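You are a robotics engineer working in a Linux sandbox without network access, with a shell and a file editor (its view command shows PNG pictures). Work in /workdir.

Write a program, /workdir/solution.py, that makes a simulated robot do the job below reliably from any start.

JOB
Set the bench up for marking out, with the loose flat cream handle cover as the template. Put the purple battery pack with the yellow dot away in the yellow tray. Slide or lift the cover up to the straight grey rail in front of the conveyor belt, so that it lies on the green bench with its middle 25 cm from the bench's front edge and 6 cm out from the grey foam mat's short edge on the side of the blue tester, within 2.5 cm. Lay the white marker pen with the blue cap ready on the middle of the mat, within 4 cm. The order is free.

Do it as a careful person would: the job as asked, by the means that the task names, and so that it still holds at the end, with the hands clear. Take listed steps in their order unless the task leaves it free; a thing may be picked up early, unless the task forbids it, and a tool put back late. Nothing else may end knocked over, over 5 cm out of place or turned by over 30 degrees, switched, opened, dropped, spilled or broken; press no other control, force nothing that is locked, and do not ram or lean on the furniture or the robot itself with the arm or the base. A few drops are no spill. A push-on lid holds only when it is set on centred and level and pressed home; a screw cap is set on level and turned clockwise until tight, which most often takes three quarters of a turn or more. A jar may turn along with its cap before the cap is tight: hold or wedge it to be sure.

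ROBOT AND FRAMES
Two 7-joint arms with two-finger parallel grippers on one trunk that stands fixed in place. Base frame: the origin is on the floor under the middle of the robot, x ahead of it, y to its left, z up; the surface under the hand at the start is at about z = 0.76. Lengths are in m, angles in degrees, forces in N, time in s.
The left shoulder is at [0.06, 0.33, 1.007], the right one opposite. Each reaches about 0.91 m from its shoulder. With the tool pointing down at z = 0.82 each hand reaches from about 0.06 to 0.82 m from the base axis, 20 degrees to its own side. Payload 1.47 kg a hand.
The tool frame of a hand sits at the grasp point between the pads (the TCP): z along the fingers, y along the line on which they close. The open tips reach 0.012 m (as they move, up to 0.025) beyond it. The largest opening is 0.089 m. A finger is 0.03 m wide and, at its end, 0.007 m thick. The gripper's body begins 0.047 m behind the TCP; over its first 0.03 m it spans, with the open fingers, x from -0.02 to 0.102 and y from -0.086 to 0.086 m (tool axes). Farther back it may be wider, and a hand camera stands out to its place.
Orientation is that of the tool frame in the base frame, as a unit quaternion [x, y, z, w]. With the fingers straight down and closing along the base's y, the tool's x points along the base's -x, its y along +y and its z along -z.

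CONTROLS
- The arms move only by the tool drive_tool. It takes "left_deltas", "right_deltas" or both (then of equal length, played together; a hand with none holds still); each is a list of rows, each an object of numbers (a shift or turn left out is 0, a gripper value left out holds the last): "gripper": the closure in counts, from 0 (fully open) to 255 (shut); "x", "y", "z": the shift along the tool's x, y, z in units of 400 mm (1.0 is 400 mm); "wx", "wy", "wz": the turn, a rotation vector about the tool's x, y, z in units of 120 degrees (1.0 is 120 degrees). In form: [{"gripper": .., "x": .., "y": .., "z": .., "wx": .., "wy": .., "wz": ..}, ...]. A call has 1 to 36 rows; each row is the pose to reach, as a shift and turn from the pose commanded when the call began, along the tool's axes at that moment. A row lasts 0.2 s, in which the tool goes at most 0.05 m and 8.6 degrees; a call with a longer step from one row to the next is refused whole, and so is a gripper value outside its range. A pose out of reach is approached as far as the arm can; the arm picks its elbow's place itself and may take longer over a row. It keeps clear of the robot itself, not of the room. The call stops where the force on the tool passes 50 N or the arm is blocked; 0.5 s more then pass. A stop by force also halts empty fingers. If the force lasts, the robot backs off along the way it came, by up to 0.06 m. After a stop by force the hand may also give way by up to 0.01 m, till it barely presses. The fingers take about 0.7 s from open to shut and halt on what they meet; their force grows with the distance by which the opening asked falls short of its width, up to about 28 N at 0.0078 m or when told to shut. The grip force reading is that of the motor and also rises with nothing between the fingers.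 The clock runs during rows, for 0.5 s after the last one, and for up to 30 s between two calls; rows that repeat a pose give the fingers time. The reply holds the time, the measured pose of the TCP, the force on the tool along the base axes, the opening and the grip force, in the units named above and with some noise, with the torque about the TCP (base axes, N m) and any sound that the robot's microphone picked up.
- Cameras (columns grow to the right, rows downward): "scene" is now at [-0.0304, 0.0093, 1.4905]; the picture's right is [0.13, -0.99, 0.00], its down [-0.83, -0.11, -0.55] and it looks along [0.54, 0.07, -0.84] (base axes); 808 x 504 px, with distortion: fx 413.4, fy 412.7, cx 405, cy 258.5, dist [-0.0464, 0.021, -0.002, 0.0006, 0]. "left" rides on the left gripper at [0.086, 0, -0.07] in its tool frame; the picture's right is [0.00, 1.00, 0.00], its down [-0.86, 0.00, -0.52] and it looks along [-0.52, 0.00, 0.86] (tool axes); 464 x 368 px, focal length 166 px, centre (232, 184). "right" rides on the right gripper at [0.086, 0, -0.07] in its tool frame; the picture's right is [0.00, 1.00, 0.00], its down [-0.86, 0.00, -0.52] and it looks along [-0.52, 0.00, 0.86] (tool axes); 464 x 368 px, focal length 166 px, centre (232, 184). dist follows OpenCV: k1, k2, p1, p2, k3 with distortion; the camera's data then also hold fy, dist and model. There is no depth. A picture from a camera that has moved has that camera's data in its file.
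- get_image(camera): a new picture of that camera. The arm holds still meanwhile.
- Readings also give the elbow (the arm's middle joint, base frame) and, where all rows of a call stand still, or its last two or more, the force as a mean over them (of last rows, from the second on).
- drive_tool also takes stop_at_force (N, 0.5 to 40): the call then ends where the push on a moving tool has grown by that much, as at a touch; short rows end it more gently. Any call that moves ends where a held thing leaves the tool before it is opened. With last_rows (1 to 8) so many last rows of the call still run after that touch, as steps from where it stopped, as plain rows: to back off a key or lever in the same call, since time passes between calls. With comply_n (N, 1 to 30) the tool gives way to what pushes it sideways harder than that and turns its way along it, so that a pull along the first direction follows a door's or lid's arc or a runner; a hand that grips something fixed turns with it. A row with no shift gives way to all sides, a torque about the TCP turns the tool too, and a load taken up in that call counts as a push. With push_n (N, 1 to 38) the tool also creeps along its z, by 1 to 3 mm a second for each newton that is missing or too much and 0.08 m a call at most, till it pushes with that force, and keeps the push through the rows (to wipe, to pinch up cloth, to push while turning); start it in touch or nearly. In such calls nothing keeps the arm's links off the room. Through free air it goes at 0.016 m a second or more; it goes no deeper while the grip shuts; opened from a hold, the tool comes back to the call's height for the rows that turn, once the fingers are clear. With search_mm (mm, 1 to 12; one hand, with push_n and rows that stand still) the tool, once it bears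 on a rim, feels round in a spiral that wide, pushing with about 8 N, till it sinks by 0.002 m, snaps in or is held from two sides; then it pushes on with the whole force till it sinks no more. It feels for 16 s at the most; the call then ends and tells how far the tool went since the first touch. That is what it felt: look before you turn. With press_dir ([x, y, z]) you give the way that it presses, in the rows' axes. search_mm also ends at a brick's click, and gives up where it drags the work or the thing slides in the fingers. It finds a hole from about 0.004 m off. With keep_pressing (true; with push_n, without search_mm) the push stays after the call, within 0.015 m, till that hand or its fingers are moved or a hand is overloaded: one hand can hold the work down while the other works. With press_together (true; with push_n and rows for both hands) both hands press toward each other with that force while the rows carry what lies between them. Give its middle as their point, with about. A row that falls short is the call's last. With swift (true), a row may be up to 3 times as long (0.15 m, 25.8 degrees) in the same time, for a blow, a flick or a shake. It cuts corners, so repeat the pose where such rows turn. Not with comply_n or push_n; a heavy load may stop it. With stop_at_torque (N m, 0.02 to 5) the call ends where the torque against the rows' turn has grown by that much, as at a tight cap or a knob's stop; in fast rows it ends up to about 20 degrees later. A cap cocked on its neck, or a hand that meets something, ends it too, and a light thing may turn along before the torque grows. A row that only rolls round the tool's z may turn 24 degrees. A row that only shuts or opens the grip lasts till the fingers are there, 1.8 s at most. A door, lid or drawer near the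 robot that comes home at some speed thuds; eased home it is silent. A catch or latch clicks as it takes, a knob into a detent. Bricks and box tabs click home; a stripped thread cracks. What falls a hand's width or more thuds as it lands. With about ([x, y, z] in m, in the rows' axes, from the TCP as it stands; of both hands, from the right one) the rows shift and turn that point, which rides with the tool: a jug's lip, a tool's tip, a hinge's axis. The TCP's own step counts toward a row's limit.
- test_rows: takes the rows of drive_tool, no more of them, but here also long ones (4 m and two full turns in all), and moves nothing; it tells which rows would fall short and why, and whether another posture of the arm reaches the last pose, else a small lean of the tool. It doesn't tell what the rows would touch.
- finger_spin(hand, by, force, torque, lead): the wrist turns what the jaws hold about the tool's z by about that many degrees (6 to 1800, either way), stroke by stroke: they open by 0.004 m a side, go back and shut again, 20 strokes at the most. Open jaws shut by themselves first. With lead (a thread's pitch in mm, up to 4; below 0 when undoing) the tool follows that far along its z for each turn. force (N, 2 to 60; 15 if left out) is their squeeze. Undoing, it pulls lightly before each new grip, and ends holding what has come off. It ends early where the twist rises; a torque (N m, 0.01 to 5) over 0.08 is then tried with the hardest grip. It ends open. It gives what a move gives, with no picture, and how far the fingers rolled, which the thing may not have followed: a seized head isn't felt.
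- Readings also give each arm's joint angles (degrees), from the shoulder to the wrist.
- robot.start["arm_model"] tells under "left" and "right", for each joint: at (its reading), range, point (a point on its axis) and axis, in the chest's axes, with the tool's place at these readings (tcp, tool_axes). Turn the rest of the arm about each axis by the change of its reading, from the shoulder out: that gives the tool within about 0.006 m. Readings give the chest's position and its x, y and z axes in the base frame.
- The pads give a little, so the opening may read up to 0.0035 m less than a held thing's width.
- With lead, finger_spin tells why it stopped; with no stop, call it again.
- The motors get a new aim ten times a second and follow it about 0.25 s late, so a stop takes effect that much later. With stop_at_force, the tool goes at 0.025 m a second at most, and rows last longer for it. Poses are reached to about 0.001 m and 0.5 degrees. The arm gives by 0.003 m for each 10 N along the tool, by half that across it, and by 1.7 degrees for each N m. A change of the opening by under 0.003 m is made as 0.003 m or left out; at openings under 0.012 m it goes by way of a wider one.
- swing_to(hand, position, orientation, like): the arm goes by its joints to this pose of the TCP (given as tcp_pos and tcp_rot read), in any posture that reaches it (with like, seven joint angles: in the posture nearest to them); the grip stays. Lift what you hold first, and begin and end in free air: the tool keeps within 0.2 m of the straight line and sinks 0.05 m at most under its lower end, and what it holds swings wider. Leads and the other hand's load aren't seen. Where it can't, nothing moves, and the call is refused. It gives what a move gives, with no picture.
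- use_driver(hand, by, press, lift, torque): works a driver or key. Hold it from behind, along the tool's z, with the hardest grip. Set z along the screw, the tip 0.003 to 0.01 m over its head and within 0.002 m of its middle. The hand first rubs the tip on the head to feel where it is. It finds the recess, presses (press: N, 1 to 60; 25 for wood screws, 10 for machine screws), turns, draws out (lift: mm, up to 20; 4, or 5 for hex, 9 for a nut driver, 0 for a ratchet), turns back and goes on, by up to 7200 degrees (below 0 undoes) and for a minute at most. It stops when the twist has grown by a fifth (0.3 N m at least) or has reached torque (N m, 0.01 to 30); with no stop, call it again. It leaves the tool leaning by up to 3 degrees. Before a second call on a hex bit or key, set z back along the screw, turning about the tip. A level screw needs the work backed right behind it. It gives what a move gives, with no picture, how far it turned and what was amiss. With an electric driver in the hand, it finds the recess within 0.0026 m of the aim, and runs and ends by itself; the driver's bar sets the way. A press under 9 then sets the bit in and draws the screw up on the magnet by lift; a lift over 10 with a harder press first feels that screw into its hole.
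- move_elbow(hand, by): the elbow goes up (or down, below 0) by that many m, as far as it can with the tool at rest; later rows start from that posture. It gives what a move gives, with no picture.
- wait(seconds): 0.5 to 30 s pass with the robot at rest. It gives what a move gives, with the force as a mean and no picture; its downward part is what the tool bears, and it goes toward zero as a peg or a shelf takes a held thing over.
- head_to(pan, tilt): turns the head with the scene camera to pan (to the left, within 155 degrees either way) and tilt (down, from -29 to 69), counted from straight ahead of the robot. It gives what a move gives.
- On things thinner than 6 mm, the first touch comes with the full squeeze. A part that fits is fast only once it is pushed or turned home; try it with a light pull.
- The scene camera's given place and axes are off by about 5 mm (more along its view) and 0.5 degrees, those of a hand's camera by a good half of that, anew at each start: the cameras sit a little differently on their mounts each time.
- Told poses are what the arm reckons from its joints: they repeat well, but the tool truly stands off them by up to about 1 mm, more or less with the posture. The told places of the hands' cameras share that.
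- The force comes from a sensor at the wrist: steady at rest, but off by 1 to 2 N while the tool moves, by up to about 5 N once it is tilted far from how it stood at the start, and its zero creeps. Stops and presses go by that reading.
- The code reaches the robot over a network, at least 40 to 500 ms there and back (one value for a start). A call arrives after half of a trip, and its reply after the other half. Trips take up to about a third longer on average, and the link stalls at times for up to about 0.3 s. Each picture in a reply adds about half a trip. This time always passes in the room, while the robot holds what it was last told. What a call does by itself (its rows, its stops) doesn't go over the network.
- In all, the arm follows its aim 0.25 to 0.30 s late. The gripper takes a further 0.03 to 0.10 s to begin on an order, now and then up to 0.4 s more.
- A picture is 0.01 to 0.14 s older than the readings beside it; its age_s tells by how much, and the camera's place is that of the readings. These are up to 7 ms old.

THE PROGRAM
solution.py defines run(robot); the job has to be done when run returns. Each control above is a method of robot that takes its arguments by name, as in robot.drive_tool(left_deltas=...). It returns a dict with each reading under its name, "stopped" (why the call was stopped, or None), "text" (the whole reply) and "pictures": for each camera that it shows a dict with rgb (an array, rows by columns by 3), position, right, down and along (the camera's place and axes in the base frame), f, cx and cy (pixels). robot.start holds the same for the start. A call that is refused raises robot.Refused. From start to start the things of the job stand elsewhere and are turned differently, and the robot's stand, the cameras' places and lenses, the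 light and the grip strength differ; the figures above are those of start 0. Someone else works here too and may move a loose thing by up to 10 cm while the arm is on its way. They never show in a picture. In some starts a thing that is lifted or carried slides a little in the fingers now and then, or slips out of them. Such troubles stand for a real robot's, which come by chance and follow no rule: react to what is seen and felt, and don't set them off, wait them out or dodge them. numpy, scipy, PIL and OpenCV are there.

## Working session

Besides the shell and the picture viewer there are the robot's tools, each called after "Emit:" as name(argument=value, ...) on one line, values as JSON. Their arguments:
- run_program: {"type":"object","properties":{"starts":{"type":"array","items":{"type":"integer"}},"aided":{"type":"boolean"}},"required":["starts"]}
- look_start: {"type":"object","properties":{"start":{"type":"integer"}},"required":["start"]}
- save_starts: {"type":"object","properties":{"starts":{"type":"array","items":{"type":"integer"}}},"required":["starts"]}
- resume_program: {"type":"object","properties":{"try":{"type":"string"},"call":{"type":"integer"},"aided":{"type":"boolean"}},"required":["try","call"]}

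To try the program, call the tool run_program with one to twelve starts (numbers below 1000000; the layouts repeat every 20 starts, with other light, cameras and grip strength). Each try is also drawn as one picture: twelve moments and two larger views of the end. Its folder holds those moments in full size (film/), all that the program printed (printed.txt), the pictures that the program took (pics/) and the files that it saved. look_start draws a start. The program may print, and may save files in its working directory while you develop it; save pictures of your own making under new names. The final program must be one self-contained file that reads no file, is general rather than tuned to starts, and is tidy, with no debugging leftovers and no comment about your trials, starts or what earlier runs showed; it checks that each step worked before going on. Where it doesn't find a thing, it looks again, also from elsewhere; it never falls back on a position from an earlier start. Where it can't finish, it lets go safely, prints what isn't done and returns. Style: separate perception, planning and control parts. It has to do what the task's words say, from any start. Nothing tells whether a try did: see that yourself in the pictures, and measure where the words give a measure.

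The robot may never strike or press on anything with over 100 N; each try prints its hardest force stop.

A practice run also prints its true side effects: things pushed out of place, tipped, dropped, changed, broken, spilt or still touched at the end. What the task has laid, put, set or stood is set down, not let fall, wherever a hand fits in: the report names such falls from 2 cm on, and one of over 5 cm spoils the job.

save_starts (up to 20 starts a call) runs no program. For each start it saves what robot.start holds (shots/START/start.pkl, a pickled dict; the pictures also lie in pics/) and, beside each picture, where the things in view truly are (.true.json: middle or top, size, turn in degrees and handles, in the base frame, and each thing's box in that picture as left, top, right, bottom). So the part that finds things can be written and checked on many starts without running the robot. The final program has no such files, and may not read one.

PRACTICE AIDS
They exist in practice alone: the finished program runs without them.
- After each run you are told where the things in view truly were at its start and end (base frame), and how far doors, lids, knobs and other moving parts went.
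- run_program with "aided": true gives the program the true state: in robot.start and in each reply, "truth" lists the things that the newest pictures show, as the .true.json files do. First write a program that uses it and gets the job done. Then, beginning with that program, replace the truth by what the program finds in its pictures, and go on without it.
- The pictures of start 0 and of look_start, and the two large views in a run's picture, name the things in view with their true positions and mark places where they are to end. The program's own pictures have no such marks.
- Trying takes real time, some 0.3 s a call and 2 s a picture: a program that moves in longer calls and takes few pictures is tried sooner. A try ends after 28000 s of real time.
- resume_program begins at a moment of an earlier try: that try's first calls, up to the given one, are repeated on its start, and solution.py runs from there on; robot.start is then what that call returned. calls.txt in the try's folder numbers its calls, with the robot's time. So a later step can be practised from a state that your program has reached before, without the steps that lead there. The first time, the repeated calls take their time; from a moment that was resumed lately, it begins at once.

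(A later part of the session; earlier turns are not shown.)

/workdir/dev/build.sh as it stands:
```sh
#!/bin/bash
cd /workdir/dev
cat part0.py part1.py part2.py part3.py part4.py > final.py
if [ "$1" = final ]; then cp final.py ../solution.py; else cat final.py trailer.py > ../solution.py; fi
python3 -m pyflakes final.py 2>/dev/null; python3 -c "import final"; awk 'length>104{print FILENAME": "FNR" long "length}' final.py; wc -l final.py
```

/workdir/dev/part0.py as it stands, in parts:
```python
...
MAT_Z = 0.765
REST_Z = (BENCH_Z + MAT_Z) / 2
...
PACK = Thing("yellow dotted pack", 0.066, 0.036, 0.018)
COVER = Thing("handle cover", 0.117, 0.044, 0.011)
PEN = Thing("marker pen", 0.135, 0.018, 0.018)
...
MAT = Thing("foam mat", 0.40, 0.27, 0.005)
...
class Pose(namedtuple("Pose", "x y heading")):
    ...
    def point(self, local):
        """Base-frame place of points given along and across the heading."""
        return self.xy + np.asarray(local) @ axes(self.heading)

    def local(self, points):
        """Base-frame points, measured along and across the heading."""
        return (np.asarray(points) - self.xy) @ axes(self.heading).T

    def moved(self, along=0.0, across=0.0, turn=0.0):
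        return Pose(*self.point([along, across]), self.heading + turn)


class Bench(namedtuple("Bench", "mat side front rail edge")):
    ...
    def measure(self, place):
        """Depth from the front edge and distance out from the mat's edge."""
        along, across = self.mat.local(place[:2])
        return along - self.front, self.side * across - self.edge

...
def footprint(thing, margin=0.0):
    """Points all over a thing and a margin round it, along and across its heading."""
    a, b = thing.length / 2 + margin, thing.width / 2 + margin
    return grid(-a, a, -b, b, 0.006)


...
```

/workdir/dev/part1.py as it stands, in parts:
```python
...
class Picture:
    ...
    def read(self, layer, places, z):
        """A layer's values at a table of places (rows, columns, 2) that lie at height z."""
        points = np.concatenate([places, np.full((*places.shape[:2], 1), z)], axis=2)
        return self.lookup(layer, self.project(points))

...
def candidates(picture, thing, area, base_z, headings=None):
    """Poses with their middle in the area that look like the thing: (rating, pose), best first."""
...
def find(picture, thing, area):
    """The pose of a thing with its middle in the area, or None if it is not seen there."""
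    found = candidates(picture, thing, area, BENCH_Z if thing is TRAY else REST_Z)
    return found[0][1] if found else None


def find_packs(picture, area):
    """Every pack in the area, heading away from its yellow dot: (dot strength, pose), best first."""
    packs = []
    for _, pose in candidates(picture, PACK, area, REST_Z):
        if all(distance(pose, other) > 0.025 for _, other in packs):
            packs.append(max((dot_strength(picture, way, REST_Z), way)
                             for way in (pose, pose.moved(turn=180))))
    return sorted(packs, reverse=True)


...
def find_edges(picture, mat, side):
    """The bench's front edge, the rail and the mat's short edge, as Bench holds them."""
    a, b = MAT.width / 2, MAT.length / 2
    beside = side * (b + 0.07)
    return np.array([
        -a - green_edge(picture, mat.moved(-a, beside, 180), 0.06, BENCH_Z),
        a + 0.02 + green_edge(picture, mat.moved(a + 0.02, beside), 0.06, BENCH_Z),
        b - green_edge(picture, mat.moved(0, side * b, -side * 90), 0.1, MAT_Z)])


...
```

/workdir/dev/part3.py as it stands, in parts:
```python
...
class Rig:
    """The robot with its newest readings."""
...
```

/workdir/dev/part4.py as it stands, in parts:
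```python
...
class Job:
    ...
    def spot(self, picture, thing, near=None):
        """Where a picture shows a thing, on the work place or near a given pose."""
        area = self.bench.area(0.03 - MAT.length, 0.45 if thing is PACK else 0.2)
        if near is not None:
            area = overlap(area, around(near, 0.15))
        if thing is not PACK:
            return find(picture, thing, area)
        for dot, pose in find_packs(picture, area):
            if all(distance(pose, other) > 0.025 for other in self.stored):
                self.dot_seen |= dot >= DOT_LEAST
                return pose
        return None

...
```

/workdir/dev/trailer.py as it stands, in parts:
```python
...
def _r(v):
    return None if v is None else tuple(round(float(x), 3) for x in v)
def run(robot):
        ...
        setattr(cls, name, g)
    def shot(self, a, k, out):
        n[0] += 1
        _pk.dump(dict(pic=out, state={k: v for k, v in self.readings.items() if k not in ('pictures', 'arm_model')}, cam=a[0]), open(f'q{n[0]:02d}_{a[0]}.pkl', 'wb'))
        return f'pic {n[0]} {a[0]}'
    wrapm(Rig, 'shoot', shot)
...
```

View /workdir/dev/o.png

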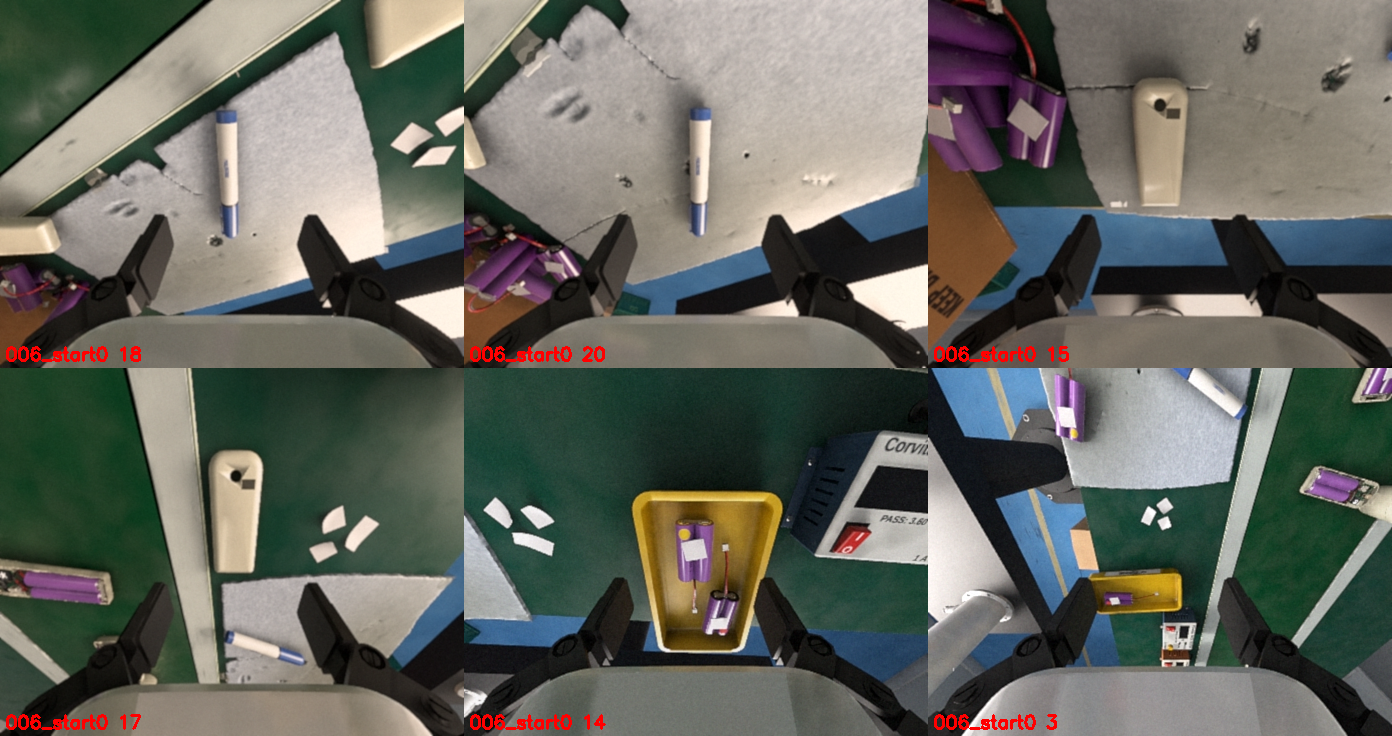

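```bash
cd /workdir/dev; python3 - <<'E'
s=open('part1.py').read()
s=s.replace("mat.moved(0, side * b, -side * 90), 0.1, MAT_Z)","mat.moved(0.04, side * b, -side * 90), 0.08, MAT_Z)")
s=s.replace('''def find_packs(''','''def find_cover(picture, area, bench):
    """Like find, but passes over the handle of the fan that lies across the rail by the carton."""
    for _, pose in candidates(picture, COVER, area, REST_Z):
        farthest = bench.mat.local(pose.point(footprint(COVER)))[:, 0].max()
        if farthest < bench.rail + 0.01 or bench.measure(pose)[1] > -MAT.length / 2:
            return pose
    return None


def find_packs(''')
open('part1.py','w').write(s)
s=open('part4.py').read()
s=s.replace('''        if thing is not PACK:
            return find(picture, thing, area)
''','''        if thing is PEN:
            return find(picture, PEN, area)
        if thing is COVER:
            return find_cover(picture, area, self.bench)
''')
open('part4.py','w').write(s)
s=open('trailer.py').read()
s=s.replace('''    def shot(self, a, k, out):
        n[0] += 1
        _pk.dump(dict(pic=out, state''','''    T = {}
    def upd(r):
        tr = r.get('truth') or []
        for t in tr if isinstance(tr, list) else tr.get('things', []):
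            T[t['name'] + ('' if 'centre' in t else ' top')] = t
        return [t['name'] for t in tr] if isinstance(tr, list) else []
    upd(robot.start)
    now = []
    def shoot(self, camera):
        r = self.robot.get_image(camera=camera)
        now[:] = upd(r)
        return r['pictures'][camera]
    Rig.shoot = shoot
    def shot(self, a, k, out):
        n[0] += 1
        _pk.dump(dict(pic=out, T=dict(T), now=list(now), state''')
s=s.replace("'pic {n[0]} {a[0]}'","'pic {n[0]} {a[0]} ' + ' '.join(f\"{k[:3]}{_r(T[k]['centre'])}{T[k]['yaw']}\" for k in ('yellow dotted pack', 'handle cover', 'marker pen') if k in now)")
open('trailer.py','w').write(s)
E
./build.sh; grep -n "pic {" trailer.py
```

```text
1054 final.py
33:        return f'pic {n[0]} {a[0]} ' + ' '.join(f"{k[:3]}{_r(T[k]['centre'])}{T[k]['yaw']}" for k in ('yellow dotted pack', 'handle cover', 'marker pen') if k in now)
```

Emit:
run_program(starts=[25,26,28,29,31,32,33,35], aided=true)

```text
start 25: the program ran to its end; ended at 179 s after 123 calls; force stops 0; side effects: none; picture: runs/007_start25/film.png
truly, at the start (base frame, m): yellow dotted pack middle [0.56, 0.127, 0.774], turned -127.0 degrees; returns tray top [0.462, -0.236, 0.762], turned -130.0 degrees; handle cover middle [0.4, 0.204, 0.771], turned -90.0 degrees; rail right of the mat top [0.595, 0.015, 0.76], turned -90.0 degrees; marker pen middle [0.56, 0.27, 0.774], turned -90.0 degrees; foam mat top [0.47, 0.24, 0.765], turned -90.0 degrees; backing paper middle [0.473, -0.008, 0.761], its own corners [[0.457, -0.019, 0.76], [0.473, -0.027, 0.76], [0.487, 0.002, 0.768], [0.472, 0.011, 0.763]], 100% lying open; backing paper middle [0.504, -0.023, 0.761], its own corners [[0.49, -0.018, 0.76],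 [0.499, -0.037, 0.76], [0.516, -0.027, 0.767], [0.509, -0.009, 0.76]], 100% lying open; backing paper middle [0.504, 0.012, 0.761], its own corners [[0.506, 0.027, 0.76], [0.488, 0.014, 0.76], [0.502, -0.002, 0.767], [0.519, 0.009, 0.76]], 100% lying open; returns tray middle [0.462, -0.236, 0.775], turned -130.0 degrees; tester power switch middle [0.523, -0.293, 0.807], turned to -0.0 degrees (shut 0.0, open 24.0); right flap of the carton of battery packs middle [0.472, 0.514, 0.922], turned to 170.1 degrees (shut 0.0, open 170.0); red dotted pack middle [0.45, -0.287, 0.773], turned -47.0 degrees; test button middle [0.526, -0.375, 0.809], slid to -0.0 (shut 0.0, open 0.004); battery pack middle [0.492, 0.488, 0.793], turned 170.0 degrees; battery pack middle [0.445, 0.479, 0.769], turned -117.0 degrees
truly, at the end (base frame, m): yellow dotted pack middle [0.485, -0.193, 0.773], turned 140.0 degrees; returns tray top [0.462, -0.236, 0.762], turned -130.0 degrees; handle cover middle [0.428, 0.128, 0.771], turned -100.0 degrees; rail right of the mat top [0.595, 0.015, 0.76], turned -90.0 degrees; marker pen middle [0.471, 0.239, 0.774], turned -89.0 degrees; foam mat top [0.47, 0.24, 0.765], turned -90.0 degrees; right flap of the carton of battery packs middle [0.472, 0.514, 0.922], turned to 170.1 degrees (shut 0.0, open 170.0); battery pack middle [0.456, 0.604, 0.885], turned -78.0 degrees; near flap of the carton of battery packs middle [0.283, 0.681, 0.963], turned to 92.0 degrees (shut 0.0, open 120.0); battery pack middle [0.49, 0.641, 0.886], turned 123.0 degrees; battery pack middle [0.52, 0.608, 0.874], turned -67.0 degrees; battery pack middle [0.546, 0.639, 0.894], turned -2.0 degrees; battery pack middle [0.408, 0.643, 0.855], turned 60.0 degrees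; gauge vane middle [0.475, -0.7, 0.894], turned to 0.0 degrees (shut 0.0, open 360.0); battery pack middle [0.386, 0.634, 0.837], turned 38.0 degrees; battery pack middle [0.458, 0.668, 0.854], turned 74.0 degrees
truly, parts that move: tester power switch turns from 0 (shut) to 24 (open) degrees: -0 at the start, -0 to -0 on the way, -0 at the end; right flap of the carton of battery packs turns from 0 (shut) to 170 (open) degrees: 170.1 at the start, 170.1 to 170.1 on the way, 170.1 at the end; test button slides from 0 (shut) to 4 (open) mm: -0 at the start, -0 to -0 on the way, -0 at the end; near flap of the carton of battery packs turns from 0 (shut) to 120 (open) degrees: 92 at the start, 92 to 92 on the way, 92 at the end; gauge vane turns from 0 (shut) to 360 (open) degrees: 0 at the start, 0 to 0 on the way, 0 at the end; charger power switch turns from 0 (shut) to 24 (open) degrees: -0 at the start, -0 to -0 on the way, -0 at the end; fan button slides from 0 (shut) to 1 (open) mm: -0 at the start, -0 to -0 on the way, -0 at the end

start 26: the program ran to its end; ended at 139 s after 90 calls; force stops 0; side effects: none; picture: runs/007_start26/film.png
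truly, at the start (base frame, m): yellow dotted pack middle [0.461, 0.026, 0.774], turned -85.0 degrees; returns tray top [0.437, -0.266, 0.762], turned 24.0 degrees; handle cover middle [0.484, 0.22, 0.771], turned -90.0 degrees; rail right of the mat top [0.595, -0.035, 0.76], turned -90.0 degrees; marker pen middle [0.378, 0.086, 0.774], turned 85.0 degrees; foam mat top [0.47, 0.19, 0.765], turned -90.0 degrees; red dotted pack middle [0.471, -0.226, 0.773], turned 107.0 degrees; returns tray middle [0.437, -0.266, 0.775], turned 24.0 degrees; tester power switch middle [0.523, -0.343, 0.807], turned to -0.0 degrees (shut 0.0, open 24.0); right flap of the carton of battery packs middle [0.472, 0.464, 0.922], turned to 170.1 degrees (shut 0.0, open 170.0); backing paper middle [0.473, -0.058, 0.761], its own corners [[0.457, -0.069, 0.76], [0.473, -0.077, 0.76], [0.487, -0.048, 0.768], [0.472, -0.039, 0.763]], 100% lying open; backing paper middle [0.504, -0.073, 0.761], its own corners [[0.49, -0.068, 0.76], [0.499, -0.087, 0.76], [0.516, -0.077, 0.767], [0.509, -0.059, 0.76]], 100% lying open; backing paper middle [0.504, -0.038, 0.761], its own corners [[0.506, -0.023, 0.76], [0.488, -0.036, 0.76], [0.502, -0.052, 0.767], [0.519, -0.041, 0.76]], 100% lying open; test button middle [0.526, -0.425, 0.809], slid to -0.0 (shut 0.0, open 0.004); battery pack middle [0.492, 0.438, 0.793], turned 170.0 degrees; battery pack middle [0.445, 0.429, 0.769], turned -117.0 degrees
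truly, at the end (base frame, m): yellow dotted pack middle [0.398, -0.297, 0.773], turned -66.0 degrees; returns tray top [0.437, -0.266, 0.762], turned 24.0 degrees; handle cover middle [0.601, -0.076, 0.766], turned -179.0 degrees; rail right of the mat top [0.595, -0.035, 0.76], turned -90.0 degrees; marker pen middle [0.471, 0.195, 0.775], turned 57.0 degrees; foam mat top [0.47, 0.19, 0.765], turned -90.0 degrees; right flap of the carton of battery packs middle [0.472, 0.464, 0.922], turned to 170.1 degrees (shut 0.0, open 170.0); battery pack middle [0.456, 0.554, 0.885], turned -78.0 degrees; near flap of the carton of battery packs middle [0.283, 0.631, 0.963], turned to 92.0 degrees (shut 0.0, open 120.0); battery pack middle [0.49, 0.591, 0.886], turned 123.0 degrees; battery pack middle [0.52, 0.558, 0.874], turned -67.0 degrees; battery pack middle [0.546, 0.589, 0.894], turned -2.0 degrees; battery pack middle [0.408, 0.593, 0.855], turned 60.0 degrees; battery pack middle [0.458, 0.618, 0.854], turned 74.0 degrees; battery pack middle [0.424, 0.652, 0.867], turned -178.0 degrees; battery pack middle [0.386, 0.584, 0.837], turned 38.0 degrees
truly, parts that move: tester power switch turns from 0 (shut) to 24 (open) degrees: -0 at the start, -0 to -0 on the way, -0 at the end; right flap of the carton of battery packs turns from 0 (shut) to 170 (open) degrees: 170.1 at the start, 170.1 to 170.1 on the way, 170.1 at the end; test button slides from 0 (shut) to 4 (open) mm: -0 at the start, -0 to -0 on the way, -0 at the end; near flap of the carton of battery packs turns from 0 (shut) to 120 (open) degrees: 92 at the start, 92 to 92 on the way, 92 at the end; charger power switch turns from 0 (shut) to 24 (open) degrees: -0 at the start, -0 to -0 on the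 way, -0 at the end; gauge vane turns from 0 (shut) to 360 (open) degrees: 0 at the start, 0 to 0 on the way, 0 at the end; fan button slides from 0 (shut) to 1 (open) mm: -0 at the start, -0 to -0 on the way, -0 at the end

start 28: the program ran to its end; ended at 131 s after 80 calls; force stops 0; side effects: none; picture: runs/007_start28/film.png
truly, at the start (base frame, m): yellow dotted pack middle [0.516, 0.033, 0.774], turned 97.0 degrees; returns tray top [0.47, -0.22, 0.762], turned -6.0 degrees; handle cover middle [0.36, 0.177, 0.771], turned -90.0 degrees; rail right of the mat top [0.545, -0.035, 0.76], turned -90.0 degrees; marker pen middle [0.483, 0.281, 0.774], turned -88.0 degrees; foam mat top [0.42, 0.19, 0.765], turned -90.0 degrees; right flap of the carton of battery packs middle [0.422, 0.464, 0.922], turned to 170.1 degrees (shut 0.0, open 170.0); backing paper middle [0.454, -0.072, 0.761], its own corners [[0.44, -0.068, 0.76], [0.449, -0.086, 0.76], [0.466, -0.077, 0.767], [0.459, -0.058, 0.76]], 100% lying open; backing paper middle [0.423, -0.058, 0.761], its own corners [[0.407, -0.069, 0.76], [0.423, -0.077, 0.76], [0.437, -0.048, 0.768], [0.422, -0.039, 0.763]], 100% lying open; red dotted pack middle [0.519, -0.202, 0.773], turned 77.0 degrees; backing paper middle [0.454, -0.038, 0.761], its own corners [[0.456, -0.023, 0.76], [0.438, -0.036, 0.76], [0.452, -0.052, 0.767], [0.469, -0.04, 0.76]], 100% lying open; returns tray middle [0.47, -0.22, 0.775], turned -6.0 degrees; tester power switch middle [0.473, -0.343, 0.807], turned to -0.0 degrees (shut 0.0, open 24.0); battery plug middle [0.484, 0.542, 0.903], turned 56.0 degrees; battery pack middle [0.442, 0.438, 0.793], turned 170.0 degrees; battery pack middle [0.406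, 0.554, 0.885], turned -78.0 degrees
truly, at the end (base frame, m): yellow dotted pack middle [0.42, -0.222, 0.773], turned -97.0 degrees; returns tray top [0.47, -0.219, 0.762], turned -7.0 degrees; handle cover middle [0.55, -0.059, 0.766], turned 1.0 degrees; rail right of the mat top [0.545, -0.035, 0.76], turned -90.0 degrees; marker pen middle [0.418, 0.194, 0.774], turned -87.0 degrees; foam mat top [0.42, 0.19, 0.765], turned -90.0 degrees; right flap of the carton of battery packs middle [0.422, 0.464, 0.922], turned to 170.1 degrees (shut 0.0, open 170.0); battery pack middle [0.406, 0.554, 0.885], turned -78.0 degrees; battery pack middle [0.44, 0.591, 0.886], turned 123.0 degrees; battery pack middle [0.496, 0.59, 0.894], turned -2.0 degrees; battery pack middle [0.47, 0.558, 0.874], turned -67.0 degrees; far flap of the carton of battery packs middle [0.607, 0.624, 0.962], turned to 81.0 degrees (shut 0.0, open 120.0); near flap of the carton of battery packs middle [0.233, 0.632, 0.963], turned to 92.0 degrees (shut 0.0, open 120.0); battery pack middle [0.54, 0.57, 0.875], turned 53.0 degrees; battery pack middle [0.457, 0.633, 0.868], turned 145.0 degrees; battery pack middle [0.358, 0.594, 0.855], turned 60.0 degrees
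truly, parts that move: right flap of the carton of battery packs turns from 0 (shut) to 170 (open) degrees: 170.1 at the start, 170.1 to 170.1 on the way, 170.1 at the end; tester power switch turns from 0 (shut) to 24 (open) degrees: -0 at the start, -0 to -0 on the way, -0 at the end; far flap of the carton of battery packs turns from 0 (shut) to 120 (open) degrees: 81 at the start, 81 to 81 on the way, 81 at the end; near flap of the carton of battery packs turns from 0 (shut) to 120 (open) degrees: 92 at the start, 92 to 92 on the way, 92 at the end; test button slides from 0 (shut) to 4 (open) mm: -0 at the start, -0 to -0 on the way, -0 at the end; charger power switch turns from 0 (shut) to 24 (open) degrees: -0 at the start, -0 to -0 on the way, -0 at the end; gauge vane turns from 0 (shut) to 360 (open) degrees: 0 at the start, 0 to 0 on the way, 0 at the end; fan button slides from 0 (shut) to 1 (open) mm: -0 at the start, -0 to -0 on the way, -0 at the end

start 29: the program ran to its end; ended at 126 s after 75 calls; force stops 0; side effects: none; picture: runs/007_start29/film.png
truly, at the start (base frame, m): yellow dotted pack middle [0.565, 0.035, 0.774], turned -20.0 degrees; returns tray top [0.522, -0.235, 0.762], turned 21.0 degrees; handle cover middle [0.447, 0.053, 0.771], turned -90.0 degrees; rail right of the mat top [0.595, -0.035, 0.76], turned -90.0 degrees; marker pen middle [0.415, 0.248, 0.774], turned -26.0 degrees; foam mat top [0.47, 0.19, 0.765], turned -90.0 degrees; red dotted pack middle [0.558, -0.197, 0.773], turned 104.0 degrees; returns tray middle [0.522, -0.235, 0.775], turned 21.0 degrees; tester power switch middle [0.523, -0.343, 0.807], turned to -0.0 degrees (shut 0.0, open 24.0); backing paper middle [0.504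, -0.073, 0.761], its own corners [[0.49, -0.068, 0.76], [0.499, -0.087, 0.76], [0.516, -0.077, 0.767], [0.509, -0.059, 0.76]], 100% lying open; backing paper middle [0.473, -0.058, 0.761], its own corners [[0.457, -0.069, 0.76], [0.473, -0.077, 0.76], [0.487, -0.048, 0.768], [0.472, -0.039, 0.763]], 100% lying open; right flap of the carton of battery packs middle [0.472, 0.464, 0.922], turned to 170.1 degrees (shut 0.0, open 170.0); backing paper middle [0.504, -0.038, 0.761], its own corners [[0.506, -0.023, 0.76], [0.488, -0.036, 0.76], [0.502, -0.052, 0.767], [0.519, -0.041, 0.76]], 100% lying open; battery pack middle [0.492, 0.438, 0.793], turned 170.0 degrees; test button middle [0.526, -0.425, 0.809], slid to -0.0 (shut 0.0, open 0.004); battery pack middle [0.445, 0.429, 0.769], turned -117.0 degrees
truly, at the end (base frame, m): yellow dotted pack middle [0.483, -0.261, 0.773], turned -70.0 degrees; returns tray top [0.522, -0.235, 0.762], turned 21.0 degrees; handle cover middle [0.601, -0.064, 0.766], turned 0.0 degrees; rail right of the mat top [0.595, -0.035, 0.76], turned -90.0 degrees; marker pen middle [0.476, 0.192, 0.774], turned -26.0 degrees; foam mat top [0.47, 0.19, 0.765], turned -90.0 degrees; right flap of the carton of battery packs middle [0.472, 0.464, 0.922], turned to 170.1 degrees (shut 0.0, open 170.0); battery pack middle [0.456, 0.554, 0.885], turned -78.0 degrees; near flap of the carton of battery packs middle [0.283, 0.631, 0.963], turned to 92.0 degrees (shut 0.0, open 120.0); battery pack middle [0.49, 0.591, 0.886], turned 123.0 degrees; battery pack middle [0.52, 0.558, 0.874], turned -67.0 degrees; battery pack middle [0.546, 0.589, 0.894], turned -2.0 degrees; battery pack middle [0.408, 0.593, 0.855], turned 60.0 degrees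; battery pack middle [0.458, 0.618, 0.854], turned 74.0 degrees; battery pack middle [0.424, 0.652, 0.867], turned -178.0 degrees; battery pack middle [0.386, 0.584, 0.837], turned 38.0 degrees
truly, parts that move: tester power switch turns from 0 (shut) to 24 (open) degrees: -0 at the start, -0 to -0 on the way, -0 at the end; right flap of the carton of battery packs turns from 0 (shut) to 170 (open) degrees: 170.1 at the start, 170.1 to 170.1 on the way, 170.1 at the end; test button slides from 0 (shut) to 4 (open) mm: -0 at the start, -0 to -0 on the way, -0 at the end; charger power switch turns from 0 (shut) to 24 (open) degrees: -0 at the start, -0 to -0 on the way, -0 at the end; near flap of the carton of battery packs turns from 0 (shut) to 120 (open) degrees: 92 at the start, 92 to 92 on the way, 92 at the end; gauge vane turns from 0 (shut) to 360 (open) degrees: 0 at the start, 0 to 0 on the way, 0 at the end

start 31: the program ran to its end; ended at 156 s after 82 calls; force stops 0; side effects: none; picture: runs/007_start31/film.png
truly, at the start (base frame, m): yellow dotted pack middle [0.365, 0.135, 0.774], turned 144.0 degrees; returns tray top [0.438, -0.25, 0.762], turned -104.0 degrees; handle cover middle [0.568, 0.101, 0.771], turned -90.0 degrees; rail right of the mat top [0.595, -0.035, 0.76], turned -90.0 degrees; marker pen middle [0.56, 0.22, 0.774], turned -90.0 degrees; foam mat top [0.47, 0.19, 0.765], turned -90.0 degrees; right flap of the carton of battery packs middle [0.472, 0.464, 0.922], turned to 170.1 degrees (shut 0.0, open 170.0); backing paper middle [0.473, -0.058, 0.761], its own corners [[0.457, -0.069, 0.76], [0.473, -0.077, 0.76], [0.487, -0.048, 0.768], [0.472, -0.039, 0.763]], 100% lying open; backing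 paper middle [0.504, -0.073, 0.761], its own corners [[0.49, -0.068, 0.76], [0.499, -0.087, 0.76], [0.516, -0.077, 0.767], [0.509, -0.059, 0.76]], 100% lying open; backing paper middle [0.504, -0.038, 0.761], its own corners [[0.506, -0.023, 0.76], [0.488, -0.036, 0.76], [0.502, -0.052, 0.767], [0.519, -0.041, 0.76]], 100% lying open; returns tray middle [0.438, -0.25, 0.775], turned -104.0 degrees; battery pack middle [0.492, 0.438, 0.793], turned 170.0 degrees; battery pack middle [0.445, 0.429, 0.769], turned -117.0 degrees; red dotted pack middle [0.449, -0.301, 0.773], turned -21.0 degrees; tester power switch middle [0.523, -0.343, 0.807], turned to -0.0 degrees (shut 0.0, open 24.0); battery pack middle [0.448, 0.476, 0.788], turned -90.0 degrees
truly, at the end (base frame, m): yellow dotted pack middle [0.439, -0.201, 0.773], turned 167.0 degrees; returns tray top [0.438, -0.25, 0.762], turned -104.0 degrees; handle cover middle [0.602, -0.072, 0.766], turned 180.0 degrees; rail right of the mat top [0.595, -0.035, 0.76], turned -90.0 degrees; marker pen middle [0.472, 0.187, 0.774], turned -89.0 degrees; foam mat top [0.47, 0.19, 0.765], turned -90.0 degrees; right flap of the carton of battery packs middle [0.472, 0.464, 0.922], turned to 170.1 degrees (shut 0.0, open 170.0); battery pack middle [0.456, 0.554, 0.885], turned -78.0 degrees; near flap of the carton of battery packs middle [0.283, 0.631, 0.963], turned to 92.0 degrees (shut 0.0, open 120.0); battery pack middle [0.49, 0.591, 0.886], turned 123.0 degrees; battery pack middle [0.52, 0.558, 0.874], turned -67.0 degrees; battery pack middle [0.546, 0.589, 0.894], turned -2.0 degrees; battery pack middle [0.408, 0.593, 0.855], turned 60.0 degrees; battery pack middle [0.458, 0.618, 0.854], turned 74.0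 degrees; battery pack middle [0.424, 0.652, 0.867], turned -178.0 degrees; battery pack middle [0.386, 0.584, 0.837], turned 38.0 degrees
truly, parts that move: right flap of the carton of battery packs turns from 0 (shut) to 170 (open) degrees: 170.1 at the start, 170.1 to 170.1 on the way, 170.1 at the end; tester power switch turns from 0 (shut) to 24 (open) degrees: -0 at the start, -0 to -0 on the way, -0 at the end; test button slides from 0 (shut) to 4 (open) mm: -0 at the start, -0 to -0 on the way, -0 at the end; near flap of the carton of battery packs turns from 0 (shut) to 120 (open) degrees: 92 at the start, 92 to 92 on the way, 92 at the end; charger power switch turns from 0 (shut) to 24 (open) degrees: -0 at the start, -0 to -0 on the way, -0 at the end; gauge vane turns from 0 (shut) to 360 (open) degrees: 0 at the start, 0 to 0 on the way, 0 at the end; fan button slides from 0 (shut) to 1 (open) mm: -0 at the start, -0 to -0 on the way, -0 at the end

start 32: the program ran to its end; ended at 137 s after 80 calls; force stops 0; side effects: none; picture: runs/007_start32/film.png
truly, at the start (base frame, m): yellow dotted pack middle [0.549, 0.139, 0.774], turned -73.0 degrees; returns tray top [0.486, -0.163, 0.762], turned 77.0 degrees; handle cover middle [0.436, 0.248, 0.771], turned -90.0 degrees; rail right of the mat top [0.645, 0.015, 0.76], turned -90.0 degrees; marker pen middle [0.498, 0.36, 0.774], turned 13.0 degrees; foam mat top [0.52, 0.24, 0.765], turned -90.0 degrees; right flap of the carton of battery packs middle [0.522, 0.514, 0.922], turned to 170.1 degrees (shut 0.0, open 170.0); battery pack middle [0.506, 0.604, 0.885], turned -78.0 degrees; backing paper middle [0.554, -0.023, 0.761], its own corners [[0.54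, -0.018, 0.76], [0.549, -0.037, 0.76], [0.566, -0.027, 0.767], [0.559, -0.009, 0.76]], 100% lying open; backing paper middle [0.523, -0.008, 0.761], its own corners [[0.507, -0.019, 0.76], [0.523, -0.027, 0.76], [0.537, 0.002, 0.768], [0.522, 0.011, 0.763]], 100% lying open; backing paper middle [0.554, 0.012, 0.761], its own corners [[0.556, 0.027, 0.76], [0.538, 0.014, 0.76], [0.552, -0.002, 0.767], [0.569, 0.009, 0.76]], 100% lying open; battery pack middle [0.542, 0.488, 0.793], turned 170.0 degrees; red dotted pack middle [0.474, -0.112, 0.773], turned 160.0 degrees; battery pack middle [0.498, 0.526, 0.788], turned -90.0 degrees; battery pack middle [0.495, 0.479, 0.769], turned -117.0 degrees; battery pack middle [0.57, 0.608, 0.874], turned -67.0 degrees
truly, at the end (base frame, m): yellow dotted pack middle [0.489, -0.212, 0.773], turned -12.0 degrees; returns tray top [0.486, -0.163, 0.762], turned 77.0 degrees; handle cover middle [0.651, -0.019, 0.766], turned 180.0 degrees; rail right of the mat top [0.645, 0.015, 0.76], turned -90.0 degrees; marker pen middle [0.519, 0.241, 0.774], turned 13.0 degrees; foam mat top [0.52, 0.24, 0.765], turned -90.0 degrees; right flap of the carton of battery packs middle [0.522, 0.514, 0.922], turned to 170.1 degrees (shut 0.0, open 170.0); near flap of the carton of battery packs middle [0.333, 0.681, 0.963], turned to 92.0 degrees (shut 0.0, open 120.0); battery pack middle [0.506, 0.604, 0.885], turned -78.0 degrees; battery pack middle [0.54, 0.641, 0.886], turned 123.0 degrees; battery pack middle [0.458, 0.643, 0.855], turned 60.0 degrees; battery pack middle [0.57, 0.608, 0.874], turned -67.0 degrees; battery pack middle [0.371, 0.652, 0.851], turned 87.0 degrees; battery pack middle [0.436, 0.634, 0.837], turned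 38.0 degrees; battery pack middle [0.596, 0.639, 0.894], turned -2.0 degrees; battery pack middle [0.401, 0.702, 0.874], turned 31.0 degrees
truly, parts that move: right flap of the carton of battery packs turns from 0 (shut) to 170 (open) degrees: 170.1 at the start, 170.1 to 170.1 on the way, 170.1 at the end; near flap of the carton of battery packs turns from 0 (shut) to 120 (open) degrees: 92 at the start, 92 to 92 on the way, 92 at the end; gauge vane turns from 0 (shut) to 360 (open) degrees: 0 at the start, 0 to 0 on the way, 0 at the end; charger power switch turns from 0 (shut) to 24 (open) degrees: -0 at the start, -0 to -0 on the way, -0 at the end; tester power switch turns from 0 (shut) to 24 (open) degrees: -0 at the start, -0 to -0 on the way, -0 at the end; test button slides from 0 (shut) to 4 (open) mm: -0 at the start, -0 to -0 on the way, -0 at the end; fan button slides from 0 (shut) to 1 (open) mm: -0 at the start, -0 to -0 on the way, -0 at the end

start 33: the program ran to its end; ended at 224 s after 118 calls; force stops 0; side effects: none; picture: runs/007_start33/film.png
truly, at the start (base frame, m): yellow dotted pack middle [0.473, 0.163, 0.774], turned -124.0 degrees; returns tray top [0.39, -0.221, 0.762], turned -148.0 degrees; handle cover middle [0.419, 0.314, 0.771], turned -90.0 degrees; rail right of the mat top [0.545, 0.015, 0.76], turned -90.0 degrees; marker pen middle [0.326, 0.143, 0.774], turned 126.0 degrees; foam mat top [0.42, 0.24, 0.765], turned -90.0 degrees; backing paper middle [0.454, -0.022, 0.761], its own corners [[0.44, -0.018, 0.76], [0.449, -0.037, 0.76], [0.466, -0.027, 0.767], [0.459, -0.009, 0.76]], 100% lying open; backing paper middle [0.423, -0.008, 0.761], its own corners [[0.407, -0.019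, 0.76], [0.423, -0.027, 0.76], [0.437, 0.002, 0.768], [0.422, 0.011, 0.763]], 100% lying open; backing paper middle [0.454, 0.012, 0.761], its own corners [[0.456, 0.027, 0.76], [0.438, 0.014, 0.76], [0.452, -0.002, 0.767], [0.469, 0.009, 0.76]], 100% lying open; right flap of the carton of battery packs middle [0.422, 0.514, 0.922], turned to 170.1 degrees (shut 0.0, open 170.0); returns tray middle [0.39, -0.221, 0.775], turned -148.0 degrees; tester power switch middle [0.473, -0.293, 0.807], turned to -0.0 degrees (shut 0.0, open 24.0); red dotted pack middle [0.363, -0.266, 0.773], turned -65.0 degrees; battery pack middle [0.442, 0.488, 0.793], turned 170.0 degrees; battery pack middle [0.395, 0.479, 0.769], turned -117.0 degrees; test button middle [0.476, -0.375, 0.809], slid to -0.0 (shut 0.0, open 0.004)
truly, at the end (base frame, m): yellow dotted pack middle [0.472, 0.162, 0.774], turned -123.0 degrees; returns tray top [0.39, -0.221, 0.762], turned -148.0 degrees; handle cover middle [0.549, -0.02, 0.766], turned -180.0 degrees; rail right of the mat top [0.545, 0.015, 0.76], turned -90.0 degrees; marker pen middle [0.425, 0.247, 0.774], turned 136.0 degrees; foam mat top [0.42, 0.24, 0.765], turned -90.0 degrees; right flap of the carton of battery packs middle [0.422, 0.514, 0.922], turned to 170.1 degrees (shut 0.0, open 170.0); battery pack middle [0.406, 0.604, 0.885], turned -78.0 degrees; battery pack middle [0.47, 0.608, 0.874], turned -67.0 degrees; battery pack middle [0.44, 0.641, 0.886], turned 123.0 degrees; battery pack middle [0.496, 0.639, 0.894], turned -2.0 degrees; battery pack middle [0.54, 0.62, 0.875], turned 53.0 degrees; far flap of the carton of battery packs middle [0.607, 0.674, 0.962], turned to 81.0 degrees (shut 0.0, open 120.0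); gauge vane middle [0.425, -0.7, 0.894], turned to 0.0 degrees (shut 0.0, open 360.0); near flap of the carton of battery packs middle [0.233, 0.681, 0.963], turned to 92.0 degrees (shut 0.0, open 120.0); battery plug middle [0.32, 0.633, 0.865], turned 112.0 degrees
truly, parts that move: right flap of the carton of battery packs turns from 0 (shut) to 170 (open) degrees: 170.1 at the start, 170.1 to 170.1 on the way, 170.1 at the end; tester power switch turns from 0 (shut) to 24 (open) degrees: -0 at the start, -0 to -0 on the way, -0 at the end; test button slides from 0 (shut) to 4 (open) mm: -0 at the start, -0 to -0 on the way, -0 at the end; far flap of the carton of battery packs turns from 0 (shut) to 120 (open) degrees: 81 at the start, 81 to 81 on the way, 81 at the end; near flap of the carton of battery packs turns from 0 (shut) to 120 (open) degrees: 92 at the start, 92 to 92 on the way, 92 at the end; charger power switch turns from 0 (shut) to 24 (open) degrees: -0 at the start, -0 to -0 on the way, -0 at the end; air gauge power switch turns from 0 (shut) to 24 (open) degrees: -0 at the start, -0 to -0 on the way, -0 at the end; fan button slides from 0 (shut) to 1 (open) mm: -0 at the start, -0 to -0 on the way, -0 at the end

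start 35: the program ran to its end; ended at 132 s after 79 calls; force stops 0; side effects: none; picture: runs/007_start35/film.png
truly, at the start (base frame, m): yellow dotted pack middle [0.366, 0.024, 0.774], turned -15.0 degrees; returns tray top [0.42, -0.212, 0.762], turned 72.0 degrees; handle cover middle [0.535, 0.099, 0.771], turned -90.0 degrees; rail right of the mat top [0.595, -0.035, 0.76], turned -90.0 degrees; marker pen middle [0.563, 0.251, 0.774], turned 175.0 degrees; foam mat top [0.47, 0.19, 0.765], turned -90.0 degrees; tester power switch middle [0.523, -0.343, 0.807], turned to -0.0 degrees (shut 0.0, open 24.0); returns tray middle [0.42, -0.212, 0.775], turned 72.0 degrees; red dotted pack middle [0.412, -0.16, 0.773], turned 155.0 degrees; right flap of the carton of battery packs middle [0.472, 0.464, 0.922], turned to 170.1 degrees (shut 0.0, open 170.0); plug of the red dotted pack middle [0.384, -0.252, 0.766], turned 173.0 degrees; backing paper middle [0.504, -0.073, 0.761], its own corners [[0.49, -0.068, 0.76], [0.499, -0.087, 0.76], [0.516, -0.077, 0.767], [0.509, -0.059, 0.76]], 100% lying open; test button middle [0.526, -0.425, 0.809], slid to -0.0 (shut 0.0, open 0.004); backing paper middle [0.473, -0.058, 0.761], its own corners [[0.457, -0.069, 0.76], [0.473, -0.077, 0.76], [0.487, -0.048, 0.768], [0.472, -0.039, 0.763]], 100% lying open; backing paper middle [0.504, -0.038, 0.761], its own corners [[0.506, -0.023, 0.76], [0.488, -0.036, 0.76], [0.502, -0.052, 0.767], [0.519, -0.041, 0.76]], 100% lying open; battery pack middle [0.492, 0.438, 0.793], turned 170.0 degrees
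truly, at the end (base frame, m): yellow dotted pack middle [0.417, -0.262, 0.773], turned -17.0 degrees; returns tray top [0.42, -0.212, 0.762], turned 72.0 degrees; handle cover middle [0.6, -0.069, 0.766], turned 0.0 degrees; rail right of the mat top [0.595, -0.035, 0.76], turned -90.0 degrees; marker pen middle [0.47, 0.199, 0.774], turned 174.0 degrees; foam mat top [0.47, 0.19, 0.765], turned -90.0 degrees; right flap of the carton of battery packs middle [0.472, 0.464, 0.922], turned to 170.1 degrees (shut 0.0, open 170.0); battery pack middle [0.456, 0.554, 0.885], turned -78.0 degrees; near flap of the carton of battery packs middle [0.283, 0.631, 0.963], turned to 92.0 degrees (shut 0.0, open 120.0); battery pack middle [0.49, 0.591, 0.886], turned 123.0 degrees; battery pack middle [0.52, 0.558, 0.874], turned -67.0 degrees; battery pack middle [0.546, 0.589, 0.894], turned -2.0 degrees; battery pack middle [0.408, 0.593, 0.855], turned 60.0 degrees; battery pack middle [0.458, 0.618, 0.854], turned 74.0 degrees; battery pack middle [0.424, 0.652, 0.867], turned -178.0 degrees; battery pack middle [0.386, 0.584, 0.837], turned 38.0 degrees
truly, parts that move: tester power switch turns from 0 (shut) to 24 (open) degrees: -0 at the start, -0 to -0 on the way, -0 at the end; right flap of the carton of battery packs turns from 0 (shut) to 170 (open) degrees: 170.1 at the start, 170.1 to 170.1 on the way, 170.1 at the end; test button slides from 0 (shut) to 4 (open) mm: -0 at the start, -0 to -0 on the way, -0 at the end; charger power switch turns from 0 (shut) to 24 (open) degrees: -0 at the start, -0 to -0 on the way, -0 at the end; near flap of the carton of battery packs turns from 0 (shut) to 120 (open) degrees: 92 at the start, 92 to 92 on the way, 92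 at the end; gauge vane turns from 0 (shut) to 360 (open) degrees: 0 at the start, 0 to 0 on the way, 0 at the end
```

```bash
cd /workdir/runs; for s in 25 33; do echo == $s; grep -v '^ *$' 007_start$s/printed.txt | grep  'PLAN\|SPOT\|held\|^[a-zA-Z]\|TRAY\|BENCH' | cut -c1-150; done; for s in 26 28 29 31 32 35; do echo == $s; grep '^[a-zA-Z]\|BENCH\|find_edges' 007_start$s/printed.txt | cut -c1-150; done
```

```text
== 25
  . BENCH (0.472, 0.243, 0.043) (-1.0, -0.121, 0.156, 0.201) corr (-0.006, 0.002) goal (0.602, -0.018, 90.043)
  . TRAY (0.462, -0.236, 50.332) [(0.45, -0.291, 223.488)]
  . SPOT yellow dotted pack (0.559, 0.125, 323.244)
  . SPOT handle cover (0.398, 0.201, -0.748)
  . SPOT marker pen (0.561, 0.268, 271.136)
  . PLAN yellow dotted pack (('left', 0.0, 0, 0.009), (0.484, -0.192, 230.332))
  . SPOT yellow dotted pack (0.561, 0.129, 320.959)
  . held_shift -0.0010000000000000009
  . SPOT yellow dotted pack (0.485, -0.194, 229.169)
  . PLAN handle cover (('left', 0.0, 0, 0.009), (0.602, -0.018, 270.043))
  . SPOT handle cover (0.428, 0.128, 170.014)
  . PLAN handle cover (('left', 0.0, 180, 0.009), (0.602, -0.018, 90.043))
  . SPOT handle cover (0.401, 0.135, 167.572)
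  . PLAN handle cover (('left', 0.0, 180, 0.009), (0.602, -0.018, 90.043))
  . SPOT handle cover (0.427, 0.129, 169.73)
  . PLAN handle cover (('left', 0.0, 180, 0.009), (0.602, -0.018, 90.043))
  . SPOT handle cover (0.402, 0.135, 167.823)
  . PLAN handle cover (('left', 0.0, 180, 0.009), (0.602, -0.018, 90.043))
  . SPOT handle cover (0.428, 0.129, 170.149)
  . PLAN handle cover (('left', 0.0, 180, 0.009), (0.602, -0.018, 90.043))
  . SPOT handle cover (0.402, 0.135, 167.902)
  . PLAN handle cover (('left', 0.0, 180, 0.009), (0.602, -0.018, 90.043))
  . SPOT handle cover (0.428, 0.13, 170.128)
  . PLAN handle cover (('left', 0.0, 180, 0.009), (0.602, -0.018, 90.043))
  . SPOT handle cover (0.401, 0.135, 167.262)
  . PLAN marker pen (('left', 0.0, 0, 0.009), (0.472, 0.243, 271.136))
  . SPOT marker pen (0.563, 0.273, 270.207)
  . held_shift 0.002999999999999989
  . SPOT marker pen (0.474, 0.242, 271.424)
  . SPOT yellow dotted pack (0.482, -0.195, 230.341)
  . SPOT handle cover (0.428, 0.126, 170.386)
  . SPOT marker pen (0.472, 0.237, 271.861)
  . PLAN handle cover (('left', 0.0, 180, 0.009), (0.602, -0.018, 90.043))
  . SPOT handle cover (0.4, 0.135, 168.094)
  . PLAN handle cover (('left', 0.0, 180, 0.009), (0.602, -0.018, 90.043))
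  . SPOT handle cover (0.427, 0.13, 170.12)
  . PLAN handle cover (('left', 0.0, 180, 0.009), (0.602, -0.018, 90.043))
  . SPOT handle cover (0.401, 0.135, 167.065)
  . PLAN handle cover (('left', 0.0, 180, 0.009), (0.602, -0.018, 90.043))
  . SPOT handle cover (0.427, 0.129, 170.107)
  . PLAN handle cover (('left', 0.0, 180, 0.009), (0.602, -0.018, 90.043))
  . SPOT handle cover (0.401, 0.135, 167.906)
  . PLAN handle cover (('left', 0.0, 180, 0.009), (0.602, -0.018, 90.043))
  . SPOT handle cover (0.428, 0.129, 169.805)
  . PLAN handle cover (('left', 0.0, 180, 0.009), (0.602, -0.018, 90.043))
  . SPOT handle cover (0.4, 0.135, 167.804)
  . PLAN handle cover (('left', 0.0, 180, 0.009), (0.602, -0.018, 90.043))
  . SPOT handle cover (0.427, 0.13, 170.165)
  . SPOT yellow dotted pack (0.482, -0.195, 230.341)
  . SPOT handle cover (0.428, 0.126, 170.304)
  . SPOT marker pen (0.472, 0.237, 271.837)
  . PLAN handle cover (('left', 0.0, 180, 0.009), (0.602, -0.018, 90.043))
  . SPOT handle cover (0.4, 0.135, 168.055)
  . PLAN handle cover (('left', 0.0, 180, 0.009), (0.602, -0.018, 90.043))
  . SPOT handle cover (0.427, 0.129, 169.847)
  . PLAN handle cover (('left', 0.0, 180, 0.009), (0.602, -0.018, 90.043))
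  . SPOT handle cover (0.4, 0.135, 168.166)
  . PLAN handle cover (('left', 0.0, 180, 0.009), (0.602, -0.018, 90.043))
  . SPOT handle cover (0.427, 0.128, 173.194)
  . PLAN handle cover (('left', 0.0, 180, 0.009), (0.602, -0.018, 90.043))
  . SPOT handle cover (0.4, 0.135, 167.828)
  . PLAN handle cover (('left', 0.0, 180, 0.009), (0.602, -0.018, 90.043))
  . SPOT handle cover (0.428, 0.13, 170.062)
  . PLAN handle cover (('left', 0.0, 180, 0.009), (0.602, -0.018, 90.043))
  . SPOT handle cover (0.402, 0.136, 166.039)
  . PLAN handle cover (('left', 0.0, 180, 0.009), (0.602, -0.018, 90.043))
  . SPOT handle cover (0.428, 0.129, 170.057)
  . SPOT yellow dotted pack (0.482, -0.195, 230.191)
  . SPOT handle cover (0.428, 0.126, 170.291)
  . SPOT marker pen (0.472, 0.237, 271.719)
Not done: the handle cover is not in its place.
== 33
  . BENCH (0.418, 0.247, -0.286) (-1.0, -0.116, 0.158, 0.203) corr (-0.007, -0.01) goal (0.549, -0.017, 89.714)
  . TRAY (0.39, -0.22, 32.284) [(0.366, -0.268, 205.702)]
  . SPOT yellow dotted pack (0.387, -0.248, 212.913)
  . SPOT handle cover (0.415, 0.314, -0.764)
  . SPOT marker pen (0.322, 0.142, 125.158)
  . PLAN handle cover (('left', 0.0, 0, 0.009), (0.549, -0.017, 269.714))
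  . SPOT handle cover (0.417, 0.316, -0.668)
  . held_shift 0.0025000000000000022
  . SPOT handle cover (0.547, -0.02, 89.229)
  . PLAN marker pen (('left', 0.0, 180, 0.009), (0.418, 0.247, 125.158))
  . SPOT marker pen (0.324, 0.148, 127.381)
  . held_shift 0.002999999999999989
marker pen: it came to rest on something else
  . SPOT marker pen (0.327, 0.15, 128.911)
  . PLAN marker pen (('left', 0.0, 180, 0.009), (0.418, 0.247, 128.911))
  . SPOT marker pen (0.327, 0.15, 128.944)
  . held_shift 0.002999999999999989
marker pen: it came to rest on something else
  . SPOT marker pen (0.329, 0.15, 130.465)
  . PLAN marker pen (('left', 0.0, 180, 0.009), (0.418, 0.247, 130.465))
  . SPOT marker pen (0.33, 0.15, 130.463)
  . held_shift 0.0020000000000000018
marker pen: it came to rest on something else
  . SPOT marker pen (0.331, 0.151, 131.165)
  . PLAN marker pen (('left', 0.0, 180, 0.009), (0.418, 0.247, 131.165))
  . SPOT marker pen (0.331, 0.151, 131.216)
  . held_shift 0.0020000000000000018
  . SPOT marker pen (0.423, 0.251, 135.437)
  . SPOT yellow dotted pack (0.387, -0.248, 212.97)
  . SPOT handle cover (0.539, -0.021, 89.146)
  . SPOT marker pen (0.423, 0.245, 134.71)
Done: the pack is in the tray, the cover at the rail and the pen on the mat.
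== 26
  . find_edges [-0.128  0.157  0.202]
  . find_edges [-0.125  0.153  0.211]
  . find_edges [-0.116  0.16   0.204]
  . BENCH (0.469, 0.193, 0.375) (-1.0, -0.12, 0.157, 0.202) corr (-0.0, -0.006) goal (0.601, -0.068, 90.375)
Done: the pack is in the tray, the cover at the rail and the pen on the mat.
== 28
  . find_edges [-0.128   0.158   0.2025]
  . find_edges [-0.119  0.158  0.21 ]
  . find_edges [-0.122   0.152   0.2055]
  . BENCH (0.419, 0.196, 0.034) (-1.0, -0.118, 0.158, 0.202) corr (-0.003, -0.005) goal (0.551, -0.067, 90.034)
Done: the pack is in the tray, the cover at the rail and the pen on the mat.
== 29
  . find_edges [-0.13   0.159  0.204]
  . find_edges [-0.115  0.161  0.209]
  . find_edges [-0.119  0.16   0.211]
  . BENCH (0.471, 0.197, -0.292) (-1.0, -0.119, 0.159, 0.204) corr (0.001, -0.006) goal (0.601, -0.068, 89.708)
Done: the pack is in the tray, the cover at the rail and the pen on the mat.
== 31
  . find_edges [-0.129  0.158  0.201]
  . find_edges [-0.118  0.157  0.198]
  . find_edges [-0.114  0.165  0.205]
  . BENCH (0.473, 0.194, -0.335) (-1.0, -0.119, 0.158, 0.201) corr (0.003, -0.001) goal (0.602, -0.068, 89.665)
Done: the pack is in the tray, the cover at the rail and the pen on the mat.
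== 32
  . find_edges [-0.13   0.156  0.202]
  . find_edges [-0.112  0.164  0.194]
  . find_edges [-0.12   0.16   0.204]
  . BENCH (0.523, 0.244, 0.11) (-1.0, -0.122, 0.156, 0.202) corr (0.006, 0.003) goal (0.651, -0.018, 90.11)
Done: the pack is in the tray, the cover at the rail and the pen on the mat.
== 35
  . find_edges [-0.13   0.163  0.206]
  . find_edges [-0.127  0.15   0.212]
  . find_edges [-0.126   0.154   0.2195]
  . BENCH (0.465, 0.199, 0.062) (-1.0, -0.116, 0.163, 0.206) corr (-0.011, -0.01) goal (0.6, -0.067, 90.062)
Done: the pack is in the tray, the cover at the rail and the pen on the mat.
```

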